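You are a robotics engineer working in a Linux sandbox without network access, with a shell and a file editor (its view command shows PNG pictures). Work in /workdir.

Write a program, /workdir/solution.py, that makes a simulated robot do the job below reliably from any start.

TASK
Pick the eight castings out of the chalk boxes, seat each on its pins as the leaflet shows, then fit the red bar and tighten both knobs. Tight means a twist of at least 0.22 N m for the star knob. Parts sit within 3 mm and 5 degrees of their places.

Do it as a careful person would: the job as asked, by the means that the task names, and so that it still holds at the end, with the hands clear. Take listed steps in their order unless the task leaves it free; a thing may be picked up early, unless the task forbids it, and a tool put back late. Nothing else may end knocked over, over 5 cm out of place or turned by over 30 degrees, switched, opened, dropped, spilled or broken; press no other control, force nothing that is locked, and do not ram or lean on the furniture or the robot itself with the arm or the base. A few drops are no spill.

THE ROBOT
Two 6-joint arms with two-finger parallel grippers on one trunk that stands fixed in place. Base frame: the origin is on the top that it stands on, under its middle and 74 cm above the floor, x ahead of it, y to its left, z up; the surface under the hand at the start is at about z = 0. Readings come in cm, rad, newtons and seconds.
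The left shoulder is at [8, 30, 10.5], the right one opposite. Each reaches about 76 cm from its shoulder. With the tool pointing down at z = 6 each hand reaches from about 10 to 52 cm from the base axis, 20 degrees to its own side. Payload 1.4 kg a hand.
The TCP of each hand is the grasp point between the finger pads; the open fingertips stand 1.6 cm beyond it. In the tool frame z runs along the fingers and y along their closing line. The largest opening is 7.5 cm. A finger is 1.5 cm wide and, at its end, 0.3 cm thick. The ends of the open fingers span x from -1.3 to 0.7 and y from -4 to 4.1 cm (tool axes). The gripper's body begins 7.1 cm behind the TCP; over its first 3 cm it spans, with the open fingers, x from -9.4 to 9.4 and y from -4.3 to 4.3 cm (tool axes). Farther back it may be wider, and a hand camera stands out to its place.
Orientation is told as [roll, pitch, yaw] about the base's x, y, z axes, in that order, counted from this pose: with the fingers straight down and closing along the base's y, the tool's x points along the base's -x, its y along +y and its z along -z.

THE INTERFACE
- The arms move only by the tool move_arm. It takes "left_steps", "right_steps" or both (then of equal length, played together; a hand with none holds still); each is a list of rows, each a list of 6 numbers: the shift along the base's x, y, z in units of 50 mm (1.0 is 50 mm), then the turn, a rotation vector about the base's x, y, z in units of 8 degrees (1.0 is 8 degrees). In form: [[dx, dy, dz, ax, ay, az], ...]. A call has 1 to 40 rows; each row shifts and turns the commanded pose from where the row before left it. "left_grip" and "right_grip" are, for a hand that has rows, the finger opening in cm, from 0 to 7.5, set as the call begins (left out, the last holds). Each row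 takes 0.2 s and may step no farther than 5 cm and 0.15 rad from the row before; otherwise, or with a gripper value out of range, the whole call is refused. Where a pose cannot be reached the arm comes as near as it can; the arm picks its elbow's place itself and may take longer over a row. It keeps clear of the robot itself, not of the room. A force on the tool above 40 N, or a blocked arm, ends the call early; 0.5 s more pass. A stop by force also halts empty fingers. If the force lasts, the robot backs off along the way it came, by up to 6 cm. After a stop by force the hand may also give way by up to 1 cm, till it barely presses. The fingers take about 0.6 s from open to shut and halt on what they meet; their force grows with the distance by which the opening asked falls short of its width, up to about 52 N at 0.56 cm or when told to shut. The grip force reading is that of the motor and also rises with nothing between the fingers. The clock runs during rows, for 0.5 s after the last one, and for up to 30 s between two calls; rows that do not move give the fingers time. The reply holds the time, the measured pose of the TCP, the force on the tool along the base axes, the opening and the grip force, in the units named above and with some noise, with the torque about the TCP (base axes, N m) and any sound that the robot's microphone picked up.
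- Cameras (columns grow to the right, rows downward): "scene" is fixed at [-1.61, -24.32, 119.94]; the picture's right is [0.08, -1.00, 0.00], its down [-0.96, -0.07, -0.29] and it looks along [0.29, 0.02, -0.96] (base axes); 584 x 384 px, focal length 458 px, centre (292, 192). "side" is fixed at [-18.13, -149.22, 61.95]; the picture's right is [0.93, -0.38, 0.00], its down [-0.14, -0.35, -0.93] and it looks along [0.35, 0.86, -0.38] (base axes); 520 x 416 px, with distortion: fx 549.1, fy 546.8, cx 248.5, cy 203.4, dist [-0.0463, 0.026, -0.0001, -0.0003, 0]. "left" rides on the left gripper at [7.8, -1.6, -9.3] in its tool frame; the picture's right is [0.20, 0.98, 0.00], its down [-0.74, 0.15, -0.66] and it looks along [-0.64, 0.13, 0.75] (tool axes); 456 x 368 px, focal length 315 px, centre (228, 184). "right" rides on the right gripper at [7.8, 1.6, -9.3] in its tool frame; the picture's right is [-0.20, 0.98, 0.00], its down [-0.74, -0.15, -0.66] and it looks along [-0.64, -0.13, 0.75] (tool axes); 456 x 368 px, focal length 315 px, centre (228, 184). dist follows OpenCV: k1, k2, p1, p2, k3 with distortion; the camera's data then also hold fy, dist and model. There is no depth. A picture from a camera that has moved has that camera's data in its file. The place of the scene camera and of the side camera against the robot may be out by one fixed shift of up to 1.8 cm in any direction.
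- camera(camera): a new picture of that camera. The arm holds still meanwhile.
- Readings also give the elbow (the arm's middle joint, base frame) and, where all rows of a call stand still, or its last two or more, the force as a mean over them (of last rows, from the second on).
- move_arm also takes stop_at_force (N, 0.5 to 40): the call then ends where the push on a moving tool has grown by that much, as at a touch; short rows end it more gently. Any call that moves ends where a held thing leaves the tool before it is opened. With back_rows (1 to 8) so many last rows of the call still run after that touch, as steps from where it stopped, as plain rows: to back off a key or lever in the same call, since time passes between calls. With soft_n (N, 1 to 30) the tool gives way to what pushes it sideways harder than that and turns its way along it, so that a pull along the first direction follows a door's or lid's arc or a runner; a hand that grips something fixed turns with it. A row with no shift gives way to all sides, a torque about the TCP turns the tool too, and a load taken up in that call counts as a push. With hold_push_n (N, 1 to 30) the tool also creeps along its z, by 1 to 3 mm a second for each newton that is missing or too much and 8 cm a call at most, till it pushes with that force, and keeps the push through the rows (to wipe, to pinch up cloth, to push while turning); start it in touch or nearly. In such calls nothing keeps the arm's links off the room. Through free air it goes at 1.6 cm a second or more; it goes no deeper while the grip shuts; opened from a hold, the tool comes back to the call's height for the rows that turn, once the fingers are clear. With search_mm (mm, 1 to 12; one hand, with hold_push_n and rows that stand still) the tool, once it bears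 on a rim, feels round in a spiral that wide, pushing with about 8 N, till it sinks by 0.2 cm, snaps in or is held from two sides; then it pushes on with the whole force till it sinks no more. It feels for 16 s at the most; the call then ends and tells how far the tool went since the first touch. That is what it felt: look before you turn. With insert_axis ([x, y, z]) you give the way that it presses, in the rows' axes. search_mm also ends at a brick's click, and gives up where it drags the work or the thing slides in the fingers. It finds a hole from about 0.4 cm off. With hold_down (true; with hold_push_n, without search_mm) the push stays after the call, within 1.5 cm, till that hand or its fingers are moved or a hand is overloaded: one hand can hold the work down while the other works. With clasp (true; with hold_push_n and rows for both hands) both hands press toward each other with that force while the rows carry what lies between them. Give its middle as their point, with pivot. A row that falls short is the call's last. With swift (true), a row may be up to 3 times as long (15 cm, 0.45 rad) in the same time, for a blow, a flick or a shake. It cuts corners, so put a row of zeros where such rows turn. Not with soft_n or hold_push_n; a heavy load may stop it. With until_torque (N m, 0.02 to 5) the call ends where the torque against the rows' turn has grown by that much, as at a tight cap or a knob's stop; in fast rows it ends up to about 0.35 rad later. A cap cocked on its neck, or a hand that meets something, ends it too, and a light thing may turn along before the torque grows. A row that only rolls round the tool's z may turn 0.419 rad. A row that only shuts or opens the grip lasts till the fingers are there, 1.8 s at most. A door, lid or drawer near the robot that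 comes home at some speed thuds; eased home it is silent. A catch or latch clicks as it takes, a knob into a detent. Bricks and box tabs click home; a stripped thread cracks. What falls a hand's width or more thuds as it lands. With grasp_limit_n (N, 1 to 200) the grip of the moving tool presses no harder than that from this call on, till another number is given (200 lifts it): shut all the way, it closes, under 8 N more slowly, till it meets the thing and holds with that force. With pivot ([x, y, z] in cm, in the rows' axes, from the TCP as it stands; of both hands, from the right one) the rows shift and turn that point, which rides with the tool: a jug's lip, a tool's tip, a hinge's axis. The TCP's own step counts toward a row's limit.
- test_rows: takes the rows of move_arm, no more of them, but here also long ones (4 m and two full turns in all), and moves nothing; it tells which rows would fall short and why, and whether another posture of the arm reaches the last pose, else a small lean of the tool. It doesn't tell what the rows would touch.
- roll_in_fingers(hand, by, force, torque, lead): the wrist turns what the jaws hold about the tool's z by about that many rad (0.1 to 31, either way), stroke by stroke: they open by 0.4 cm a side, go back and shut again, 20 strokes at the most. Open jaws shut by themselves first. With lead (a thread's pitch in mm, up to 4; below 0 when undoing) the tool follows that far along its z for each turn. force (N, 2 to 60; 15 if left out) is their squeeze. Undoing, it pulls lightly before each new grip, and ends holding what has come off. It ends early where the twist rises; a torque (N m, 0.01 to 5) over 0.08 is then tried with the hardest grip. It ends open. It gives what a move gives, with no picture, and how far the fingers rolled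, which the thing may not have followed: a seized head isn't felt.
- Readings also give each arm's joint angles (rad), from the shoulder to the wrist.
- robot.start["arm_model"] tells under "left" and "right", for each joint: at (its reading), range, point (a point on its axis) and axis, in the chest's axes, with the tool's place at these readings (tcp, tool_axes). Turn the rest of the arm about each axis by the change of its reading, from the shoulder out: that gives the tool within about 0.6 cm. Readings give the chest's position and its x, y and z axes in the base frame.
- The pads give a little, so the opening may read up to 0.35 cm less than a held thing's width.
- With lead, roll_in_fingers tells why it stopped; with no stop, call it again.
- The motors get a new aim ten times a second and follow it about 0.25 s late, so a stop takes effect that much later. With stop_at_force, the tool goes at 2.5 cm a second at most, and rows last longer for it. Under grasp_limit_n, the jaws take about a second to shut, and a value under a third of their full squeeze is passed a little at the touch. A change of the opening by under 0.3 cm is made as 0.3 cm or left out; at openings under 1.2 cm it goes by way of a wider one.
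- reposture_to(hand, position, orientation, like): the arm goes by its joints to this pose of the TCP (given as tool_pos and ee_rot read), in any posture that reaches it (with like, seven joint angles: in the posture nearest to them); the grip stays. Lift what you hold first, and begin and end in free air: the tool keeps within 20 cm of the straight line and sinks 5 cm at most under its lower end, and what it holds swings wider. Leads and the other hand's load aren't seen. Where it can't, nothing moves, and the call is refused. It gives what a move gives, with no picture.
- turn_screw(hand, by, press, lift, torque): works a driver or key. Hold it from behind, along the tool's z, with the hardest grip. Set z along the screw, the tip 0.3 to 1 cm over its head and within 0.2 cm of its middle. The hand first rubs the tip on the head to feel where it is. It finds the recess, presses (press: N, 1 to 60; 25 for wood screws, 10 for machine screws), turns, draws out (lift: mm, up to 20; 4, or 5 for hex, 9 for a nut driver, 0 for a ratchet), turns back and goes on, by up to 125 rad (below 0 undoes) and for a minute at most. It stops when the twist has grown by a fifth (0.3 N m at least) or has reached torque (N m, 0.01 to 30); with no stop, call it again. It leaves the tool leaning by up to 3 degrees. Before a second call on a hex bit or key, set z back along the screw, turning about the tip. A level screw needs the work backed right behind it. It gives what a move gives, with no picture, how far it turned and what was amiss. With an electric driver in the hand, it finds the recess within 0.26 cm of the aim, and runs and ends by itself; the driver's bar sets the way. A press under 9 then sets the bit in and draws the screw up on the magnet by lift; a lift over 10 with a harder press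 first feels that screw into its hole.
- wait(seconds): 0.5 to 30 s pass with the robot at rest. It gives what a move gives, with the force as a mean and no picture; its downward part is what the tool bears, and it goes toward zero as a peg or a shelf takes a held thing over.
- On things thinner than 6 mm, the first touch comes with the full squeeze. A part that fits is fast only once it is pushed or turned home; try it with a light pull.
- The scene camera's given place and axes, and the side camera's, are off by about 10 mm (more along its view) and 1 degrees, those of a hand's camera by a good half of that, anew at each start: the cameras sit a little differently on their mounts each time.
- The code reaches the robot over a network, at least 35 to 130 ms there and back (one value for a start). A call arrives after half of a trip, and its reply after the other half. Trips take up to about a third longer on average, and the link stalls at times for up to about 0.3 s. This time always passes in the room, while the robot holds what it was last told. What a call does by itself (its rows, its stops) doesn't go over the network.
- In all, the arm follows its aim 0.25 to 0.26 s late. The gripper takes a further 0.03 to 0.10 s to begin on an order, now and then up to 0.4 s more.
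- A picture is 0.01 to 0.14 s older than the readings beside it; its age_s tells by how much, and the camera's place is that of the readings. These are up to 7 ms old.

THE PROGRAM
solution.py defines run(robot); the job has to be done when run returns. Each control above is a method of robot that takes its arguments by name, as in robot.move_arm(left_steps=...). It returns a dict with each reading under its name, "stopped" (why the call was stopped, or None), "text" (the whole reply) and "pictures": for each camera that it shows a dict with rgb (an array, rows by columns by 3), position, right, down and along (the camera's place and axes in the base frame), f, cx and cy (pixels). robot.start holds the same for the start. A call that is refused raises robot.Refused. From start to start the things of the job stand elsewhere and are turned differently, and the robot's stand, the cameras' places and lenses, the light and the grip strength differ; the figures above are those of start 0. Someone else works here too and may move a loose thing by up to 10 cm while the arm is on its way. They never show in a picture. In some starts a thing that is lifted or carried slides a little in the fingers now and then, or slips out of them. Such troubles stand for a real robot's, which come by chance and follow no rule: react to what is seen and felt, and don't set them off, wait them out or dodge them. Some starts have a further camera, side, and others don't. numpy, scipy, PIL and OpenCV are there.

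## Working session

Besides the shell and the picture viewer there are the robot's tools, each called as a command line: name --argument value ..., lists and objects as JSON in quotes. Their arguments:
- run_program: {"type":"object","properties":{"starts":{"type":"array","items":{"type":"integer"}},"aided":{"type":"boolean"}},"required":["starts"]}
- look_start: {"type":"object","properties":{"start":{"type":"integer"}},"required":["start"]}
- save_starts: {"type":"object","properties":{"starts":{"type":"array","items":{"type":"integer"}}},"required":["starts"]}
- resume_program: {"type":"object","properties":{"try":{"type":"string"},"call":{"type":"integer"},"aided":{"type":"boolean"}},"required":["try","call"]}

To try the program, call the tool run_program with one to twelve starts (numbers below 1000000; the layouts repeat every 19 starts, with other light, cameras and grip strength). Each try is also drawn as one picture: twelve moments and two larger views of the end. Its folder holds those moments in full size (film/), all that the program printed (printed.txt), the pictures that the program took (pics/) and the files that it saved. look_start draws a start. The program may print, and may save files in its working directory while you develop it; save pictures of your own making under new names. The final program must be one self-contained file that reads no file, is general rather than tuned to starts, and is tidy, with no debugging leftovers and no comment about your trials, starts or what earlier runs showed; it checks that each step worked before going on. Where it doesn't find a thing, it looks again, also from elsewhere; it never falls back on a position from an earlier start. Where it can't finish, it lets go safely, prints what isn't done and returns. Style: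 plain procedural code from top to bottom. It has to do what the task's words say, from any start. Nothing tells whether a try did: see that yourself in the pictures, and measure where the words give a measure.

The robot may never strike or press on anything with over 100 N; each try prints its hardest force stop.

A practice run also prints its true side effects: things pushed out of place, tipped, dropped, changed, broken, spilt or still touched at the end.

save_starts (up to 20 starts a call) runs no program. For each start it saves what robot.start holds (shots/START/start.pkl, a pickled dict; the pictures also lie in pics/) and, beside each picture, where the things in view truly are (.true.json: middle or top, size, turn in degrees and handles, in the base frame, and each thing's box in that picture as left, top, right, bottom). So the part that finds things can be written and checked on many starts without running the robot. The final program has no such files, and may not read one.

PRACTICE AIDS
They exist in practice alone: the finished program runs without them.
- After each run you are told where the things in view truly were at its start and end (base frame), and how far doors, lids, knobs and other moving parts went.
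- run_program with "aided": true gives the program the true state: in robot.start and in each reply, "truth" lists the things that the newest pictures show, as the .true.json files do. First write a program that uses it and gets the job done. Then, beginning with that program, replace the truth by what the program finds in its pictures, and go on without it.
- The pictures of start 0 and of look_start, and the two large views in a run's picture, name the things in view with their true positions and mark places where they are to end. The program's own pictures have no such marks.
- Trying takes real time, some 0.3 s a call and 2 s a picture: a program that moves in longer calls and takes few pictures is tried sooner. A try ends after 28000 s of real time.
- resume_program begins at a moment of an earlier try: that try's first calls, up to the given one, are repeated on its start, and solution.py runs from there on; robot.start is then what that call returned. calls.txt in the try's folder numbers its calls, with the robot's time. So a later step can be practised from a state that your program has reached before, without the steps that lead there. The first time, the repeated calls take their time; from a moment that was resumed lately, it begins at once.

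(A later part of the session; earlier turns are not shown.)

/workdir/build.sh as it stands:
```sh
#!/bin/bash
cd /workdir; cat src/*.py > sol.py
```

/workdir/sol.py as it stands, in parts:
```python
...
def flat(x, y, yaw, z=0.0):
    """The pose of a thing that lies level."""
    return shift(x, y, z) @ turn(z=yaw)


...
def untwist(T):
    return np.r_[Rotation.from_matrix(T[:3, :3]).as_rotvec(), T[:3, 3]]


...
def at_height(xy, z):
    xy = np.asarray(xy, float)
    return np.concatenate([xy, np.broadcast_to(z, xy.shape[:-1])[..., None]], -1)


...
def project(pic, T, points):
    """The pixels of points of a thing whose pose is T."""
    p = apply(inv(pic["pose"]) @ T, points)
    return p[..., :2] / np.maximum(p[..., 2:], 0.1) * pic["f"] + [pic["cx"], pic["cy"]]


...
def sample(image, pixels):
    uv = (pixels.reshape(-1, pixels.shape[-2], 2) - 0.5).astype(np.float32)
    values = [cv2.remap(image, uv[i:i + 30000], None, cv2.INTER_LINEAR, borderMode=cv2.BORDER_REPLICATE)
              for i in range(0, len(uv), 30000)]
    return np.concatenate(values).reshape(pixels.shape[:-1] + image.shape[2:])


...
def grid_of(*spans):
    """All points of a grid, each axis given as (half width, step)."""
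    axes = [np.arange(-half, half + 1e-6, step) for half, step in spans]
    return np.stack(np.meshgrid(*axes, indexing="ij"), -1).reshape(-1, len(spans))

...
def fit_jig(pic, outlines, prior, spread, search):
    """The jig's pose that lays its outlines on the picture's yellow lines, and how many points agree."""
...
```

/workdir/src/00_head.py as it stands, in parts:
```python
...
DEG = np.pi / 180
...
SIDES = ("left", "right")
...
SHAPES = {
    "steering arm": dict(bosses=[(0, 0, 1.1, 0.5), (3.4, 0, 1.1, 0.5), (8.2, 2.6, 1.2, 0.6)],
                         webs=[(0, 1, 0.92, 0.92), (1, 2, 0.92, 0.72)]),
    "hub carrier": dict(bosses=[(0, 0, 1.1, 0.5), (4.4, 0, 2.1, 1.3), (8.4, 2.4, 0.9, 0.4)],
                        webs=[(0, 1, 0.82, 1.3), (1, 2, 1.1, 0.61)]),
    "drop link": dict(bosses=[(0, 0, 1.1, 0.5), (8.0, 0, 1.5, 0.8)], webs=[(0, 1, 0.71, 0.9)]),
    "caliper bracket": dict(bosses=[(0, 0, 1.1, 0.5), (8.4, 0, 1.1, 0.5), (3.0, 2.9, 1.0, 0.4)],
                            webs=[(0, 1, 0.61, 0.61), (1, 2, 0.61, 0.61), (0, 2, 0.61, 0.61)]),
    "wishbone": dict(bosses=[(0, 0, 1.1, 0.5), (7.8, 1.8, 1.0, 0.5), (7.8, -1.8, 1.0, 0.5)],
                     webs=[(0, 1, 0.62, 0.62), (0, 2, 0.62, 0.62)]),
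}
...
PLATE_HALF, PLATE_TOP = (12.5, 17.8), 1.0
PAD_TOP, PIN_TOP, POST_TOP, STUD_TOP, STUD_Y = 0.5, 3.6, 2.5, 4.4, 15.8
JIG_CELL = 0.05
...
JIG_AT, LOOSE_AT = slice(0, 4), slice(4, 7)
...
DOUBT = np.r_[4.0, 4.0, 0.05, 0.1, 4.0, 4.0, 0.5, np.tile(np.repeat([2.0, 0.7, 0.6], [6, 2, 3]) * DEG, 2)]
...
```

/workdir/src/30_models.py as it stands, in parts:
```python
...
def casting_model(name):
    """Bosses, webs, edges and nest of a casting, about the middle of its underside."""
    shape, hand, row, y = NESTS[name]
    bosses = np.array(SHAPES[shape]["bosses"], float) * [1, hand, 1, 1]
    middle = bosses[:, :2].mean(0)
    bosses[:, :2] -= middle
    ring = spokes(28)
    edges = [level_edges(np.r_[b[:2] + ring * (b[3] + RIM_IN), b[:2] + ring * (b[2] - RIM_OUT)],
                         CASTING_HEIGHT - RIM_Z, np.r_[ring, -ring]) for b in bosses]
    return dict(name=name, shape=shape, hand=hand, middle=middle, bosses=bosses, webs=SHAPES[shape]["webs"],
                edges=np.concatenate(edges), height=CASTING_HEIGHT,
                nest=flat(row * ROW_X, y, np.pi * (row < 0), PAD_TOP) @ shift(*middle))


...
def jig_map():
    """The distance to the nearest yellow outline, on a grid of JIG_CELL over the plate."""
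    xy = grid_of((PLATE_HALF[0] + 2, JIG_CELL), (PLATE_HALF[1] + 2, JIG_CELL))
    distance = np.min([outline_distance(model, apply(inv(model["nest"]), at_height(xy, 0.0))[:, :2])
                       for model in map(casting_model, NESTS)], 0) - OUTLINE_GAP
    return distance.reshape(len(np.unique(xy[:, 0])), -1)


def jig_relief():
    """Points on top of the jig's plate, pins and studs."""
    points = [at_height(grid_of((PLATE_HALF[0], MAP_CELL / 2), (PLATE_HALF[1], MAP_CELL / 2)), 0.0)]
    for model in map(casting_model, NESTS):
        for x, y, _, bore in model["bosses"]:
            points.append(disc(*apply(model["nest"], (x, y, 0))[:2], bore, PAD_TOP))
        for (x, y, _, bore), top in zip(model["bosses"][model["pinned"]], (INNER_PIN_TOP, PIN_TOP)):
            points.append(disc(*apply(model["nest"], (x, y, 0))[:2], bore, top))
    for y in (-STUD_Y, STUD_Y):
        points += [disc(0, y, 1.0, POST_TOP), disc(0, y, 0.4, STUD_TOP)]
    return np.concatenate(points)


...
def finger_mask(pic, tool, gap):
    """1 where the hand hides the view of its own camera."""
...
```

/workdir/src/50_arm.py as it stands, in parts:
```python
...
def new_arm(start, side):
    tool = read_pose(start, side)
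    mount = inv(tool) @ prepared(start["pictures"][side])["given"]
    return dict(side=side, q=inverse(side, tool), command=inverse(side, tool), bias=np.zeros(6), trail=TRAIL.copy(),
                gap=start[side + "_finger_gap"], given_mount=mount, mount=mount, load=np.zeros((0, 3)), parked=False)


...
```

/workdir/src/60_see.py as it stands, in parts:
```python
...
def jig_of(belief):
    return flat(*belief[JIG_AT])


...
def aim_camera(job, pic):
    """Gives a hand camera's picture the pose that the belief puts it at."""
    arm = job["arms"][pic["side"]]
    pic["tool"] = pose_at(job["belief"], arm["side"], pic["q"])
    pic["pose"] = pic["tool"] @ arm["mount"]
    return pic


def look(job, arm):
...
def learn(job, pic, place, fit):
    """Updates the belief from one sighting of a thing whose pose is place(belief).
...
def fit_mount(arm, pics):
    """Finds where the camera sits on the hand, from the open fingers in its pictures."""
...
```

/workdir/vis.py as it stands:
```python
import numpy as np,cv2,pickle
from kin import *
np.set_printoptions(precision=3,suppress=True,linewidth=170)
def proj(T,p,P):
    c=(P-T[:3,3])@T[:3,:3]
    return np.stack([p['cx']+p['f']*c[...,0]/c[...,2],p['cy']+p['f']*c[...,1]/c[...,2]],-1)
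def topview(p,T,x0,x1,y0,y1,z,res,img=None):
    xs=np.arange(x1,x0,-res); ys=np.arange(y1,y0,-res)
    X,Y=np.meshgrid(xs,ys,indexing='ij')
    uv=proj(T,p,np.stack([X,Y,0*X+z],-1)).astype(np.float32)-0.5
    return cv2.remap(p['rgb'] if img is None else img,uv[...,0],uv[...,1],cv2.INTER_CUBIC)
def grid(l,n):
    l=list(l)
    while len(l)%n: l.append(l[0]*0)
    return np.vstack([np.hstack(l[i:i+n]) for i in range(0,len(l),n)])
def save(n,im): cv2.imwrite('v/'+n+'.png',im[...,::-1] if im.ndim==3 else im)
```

View /workdir/v/a.png

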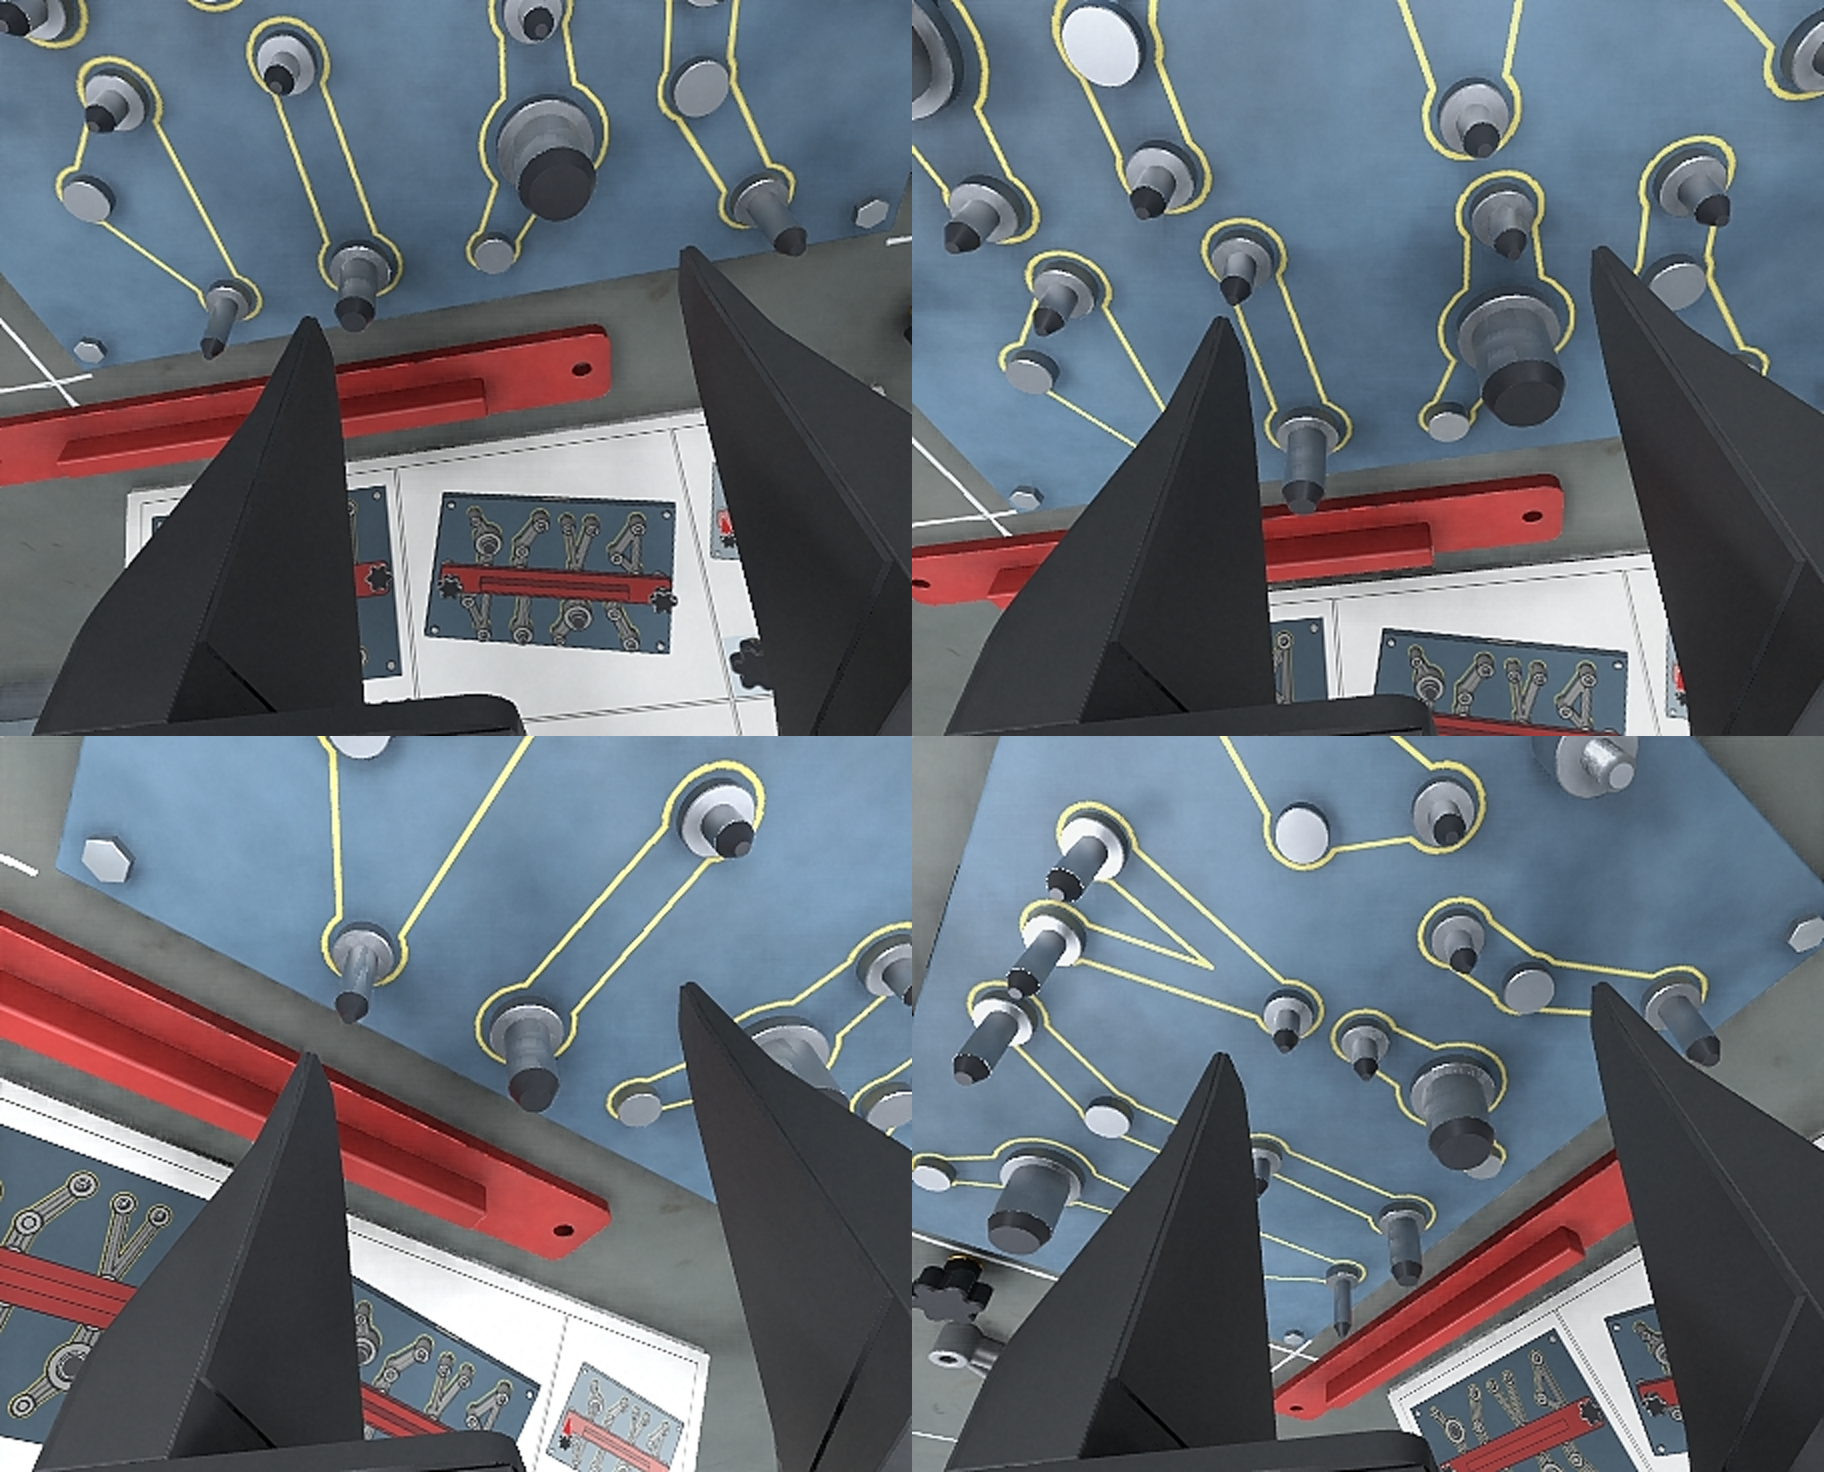

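```bash
cd /workdir && python - <<'E'
p='/workdir/src/00_head.py'; s=open(p).read()
s=s.replace("webs=[(0, 1, 0.92, 0.92), (1, 2, 0.92, 0.72)])","webs=[(0, 1, 0.92, 0.92), (1, 2, 0.92, 0.72)], pinned=[0, 2])")
s=s.replace("webs=[(0, 1, 0.82, 1.3), (1, 2, 1.1, 0.61)])","webs=[(0, 1, 0.82, 1.3), (1, 2, 1.1, 0.61)], pinned=[0, 1])")
s=s.replace(" webs=[(0, 1, 0.71, 0.9)])","\n                      webs=[(0, 1, 0.71, 0.9)], pinned=[0, 1])")
s=s.replace("(0, 2, 0.61, 0.61)])","(0, 2, 0.61, 0.61)], pinned=[0, 1])")
s=s.replace("(0, 2, 0.62, 0.62)])","(0, 2, 0.62, 0.62)], pinned=[0, 1, 2])")
s=s.replace("PAD_TOP, PIN_TOP, POST_TOP, STUD_TOP, STUD_Y = 0.5, 3.6,","PAD_TOP, INNER_PIN_TOP, PIN_TOP, POST_TOP, STUD_TOP, STUD_Y = 0.5, 2.3, 3.6,")
open(p,'w').write(s)
p='/workdir/src/30_models.py'; s=open(p).read()
s=s.replace('''bosses=bosses, webs=SHAPES[shape]["webs"],''','''bosses=bosses, webs=SHAPES[shape]["webs"], pinned=SHAPES[shape]["pinned"],''')
s=s.replace("(INNER_PIN_TOP, PIN_TOP))","(INNER_PIN_TOP, PIN_TOP, PIN_TOP))")
open(p,'w').write(s)
E
./build.sh; cat > t_cal.py <<'E'
from sol import *
import pickle,time,truth,kin
from vis import save,grid
np.set_printoptions(precision=3,suppress=True,linewidth=170)
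s,log=pickle.load(open('runs/003_start10/log.pkl','rb'))
s4,log4=pickle.load(open('runs/004_start10/log.pkl','rb'))
class R:
    def camera(s,camera): return s.r
job=dict(robot=R(),arms={h:new_arm(s,h) for h in SIDES},belief=np.zeros(29),doubt=np.diag(DOUBT**2),outlines=jig_map())
job['belief'][JIG_AT]=32.5,-25,0,1.0
arm=job['arms']['right']; pics=[]
for r in log[1:33]:
    job['robot'].r=r; pics.append(look(job,arm))
fit_mount(arm,pics[:6]); print(untwist(inv(arm['given_mount'])@arm['mount']))
for k,p in enumerate(pics):
    p['hidden']=finger_mask(aim_camera(job,p),p['tool'],p['gap'])
    f=fit_jig(p,job['outlines'],jig_of(job['belief']),np.array([.06]*3+[3,3,1.5]),7. if k==0 else 2.)
    if f['count']>200:
        pre=untwist(inv(jig_of(job['belief']))@f['pose']); p['jig']=inv(p['pose'])@f['pose']; J=learn(job,p,jig_of,f)
        if __name__=='__main__': print(k,f['count'],round(f['match'],2),np.degrees(pre[:3]),pre[3:],np.sqrt(np.diag(f['covariance']))*[57,57,57,1,1,1])
print(job['belief'][:4],np.degrees(job['belief'][18:]),np.degrees(np.sqrt(np.diag(job['doubt']))[18:]))
J=jig_of(job['belief'])
for p in pics:
    if 'jig' in p: p['pose']=J@inv(p['jig'])
if __name__=='__main__':
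    ims=[]
    B=flat(49.8,-35.8,-91*DEG)
    for k in (1,8,16,25):
        xy=grid_of((3.5,.02),(19,.02)).reshape(351,-1,2)[...,::-1]
        ims.append(sample(pics[k]['colour'],project(pics[k],B,at_height(xy,.8))).astype(np.uint8))
    save('a',grid(ims,1))
E
python t_cal.py
```

```text
[-0.002  0.004  0.011 -0.901  0.187  0.08 ]
0 1560 0.97 [-0.216  1.844 -1.711] [-1.043 -0.163  0.244] [0.07  0.098 0.035 0.006 0.004 0.009]
1 1236 0.97 [-0.074  0.081 -0.146] [-0.042 -0.035 -0.017] [0.081 0.152 0.042 0.007 0.007 0.018]
2 593 0.98 [ 0.272 -0.372 -0.006] [ 0.167  0.161 -0.044] [0.102 0.38  0.084 0.013 0.017 0.059]
3 1260 0.96 [0.267 0.216 0.08 ] [-0.289  0.124  0.021] [0.083 0.114 0.047 0.01  0.007 0.016]
4 1153 0.97 [-0.092  0.135  0.052] [0.037 0.054 0.015] [0.102 0.119 0.043 0.01  0.004 0.017]
5 815 0.95 [-0.156 -0.075  0.157] [ 0.054  0.211 -0.011] [0.129 0.229 0.077 0.013 0.01  0.034]
6 782 0.95 [ 0.22   0.153 -0.043] [-0.07   0.07  -0.001] [0.133 0.262 0.072 0.014 0.011 0.035]
7 1924 0.95 [ 0.118 -0.103 -0.078] [ 0.082 -0.018  0.036] [0.04  0.056 0.023 0.005 0.003 0.007]
8 1655 0.97 [ 0.089 -0.068 -0.071] [ 0.028 -0.017 -0.005] [0.05  0.069 0.027 0.005 0.004 0.006]
9 1013 0.97 [-0.014  0.071 -0.071] [-0.098 -0.058  0.021] [0.061 0.164 0.048 0.008 0.009 0.023]
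10 773 0.98 [ 0.23   0.043 -0.025] [-0.094  0.073  0.016] [0.102 0.247 0.063 0.009 0.011 0.036]
11 1333 0.96 [ 0.271 -0.185  0.087] [0.028 0.144 0.021] [0.059 0.091 0.036 0.007 0.004 0.01 ]
12 1874 0.95 [ 0.28  -0.067  0.103] [ 0.035  0.125 -0.009] [0.041 0.05  0.026 0.006 0.004 0.007]
13 1569 0.95 [-0.12   0.162 -0.058] [-0.033 -0.005 -0.013] [0.065 0.057 0.027 0.007 0.003 0.008]
14 1192 0.95 [-0.13   0.074  0.183] [-0.012  0.111  0.001] [0.077 0.094 0.037 0.007 0.004 0.011]
15 776 0.98 [-0.12   0.008  0.176] [-0.114  0.121 -0.   ] [0.107 0.286 0.075 0.013 0.011 0.041]
16 944 0.97 [0.311 0.102 0.299] [-0.132  0.116  0.068] [0.075 0.155 0.072 0.009 0.008 0.017]
17 1814 0.92 [0.349 0.369 0.246] [-0.021  0.183  0.005] [0.042 0.063 0.034 0.005 0.006 0.009]
18 1545 0.94 [ 0.306  0.25  -0.002] [-0.012  0.115 -0.034] [0.07  0.085 0.041 0.007 0.006 0.014]
19 1074 0.95 [0.357 0.303 0.066] [-0.     0.131 -0.027] [0.19  0.122 0.051 0.012 0.007 0.044]
20 736 0.99 [ 0.19   0.453 -0.013] [-0.015 -0.134  0.076] [0.241 0.203 0.102 0.022 0.013 0.056]
21 1104 0.95 [0.194 0.11  0.037] [ 0.043 -0.033  0.019] [0.098 0.139 0.071 0.01  0.009 0.021]
23 560 0.97 [1.015 0.248 0.061] [-0.017  0.1   -0.082] [0.775 0.201 0.067 0.019 0.009 0.176]
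24 874 0.97 [ 0.228  0.253 -0.298] [-0.072 -0.15   0.026] [0.239 0.175 0.07  0.011 0.008 0.042]
25 1788 0.93 [ 0.191 -0.118 -0.313] [ 0.035 -0.101  0.002] [0.045 0.056 0.034 0.006 0.007 0.011]
26 1930 0.9 [ 0.097 -0.013 -0.038] [-0.009  0.012 -0.008] [0.043 0.063 0.032 0.006 0.007 0.011]
27 1659 0.92 [-0.209 -0.149 -0.083] [ 0.096 -0.096 -0.031] [0.07  0.072 0.036 0.005 0.006 0.013]
28 1186 0.95 [-0.452 -0.044 -0.082] [ 0.066 -0.073 -0.073] [0.152 0.111 0.049 0.009 0.007 0.03 ]
29 1191 0.94 [-0.317 -0.112  0.141] [ 0.012  0.11  -0.061] [0.169 0.103 0.048 0.012 0.008 0.037]
30 373 0.93 [-0.023  0.314 -0.042] [-0.015 -0.007  0.028] [0.872 0.448 0.16  0.03  0.015 0.18 ]
31 1590 0.91 [-0.149 -0.138  0.006] [ 0.015  0.039 -0.01 ] [0.073 0.058 0.035 0.006 0.006 0.013]
[ 32.324 -25.027   0.005   0.985] [ 0.331 -0.375  0.957 -2.057 -0.323  1.368  0.098 -0.313 -0.095 -0.142 -0.334] [1.587 0.166 0.281 0.232 0.084 0.316 0.222 0.638 0.081 0.079 0.352]
```

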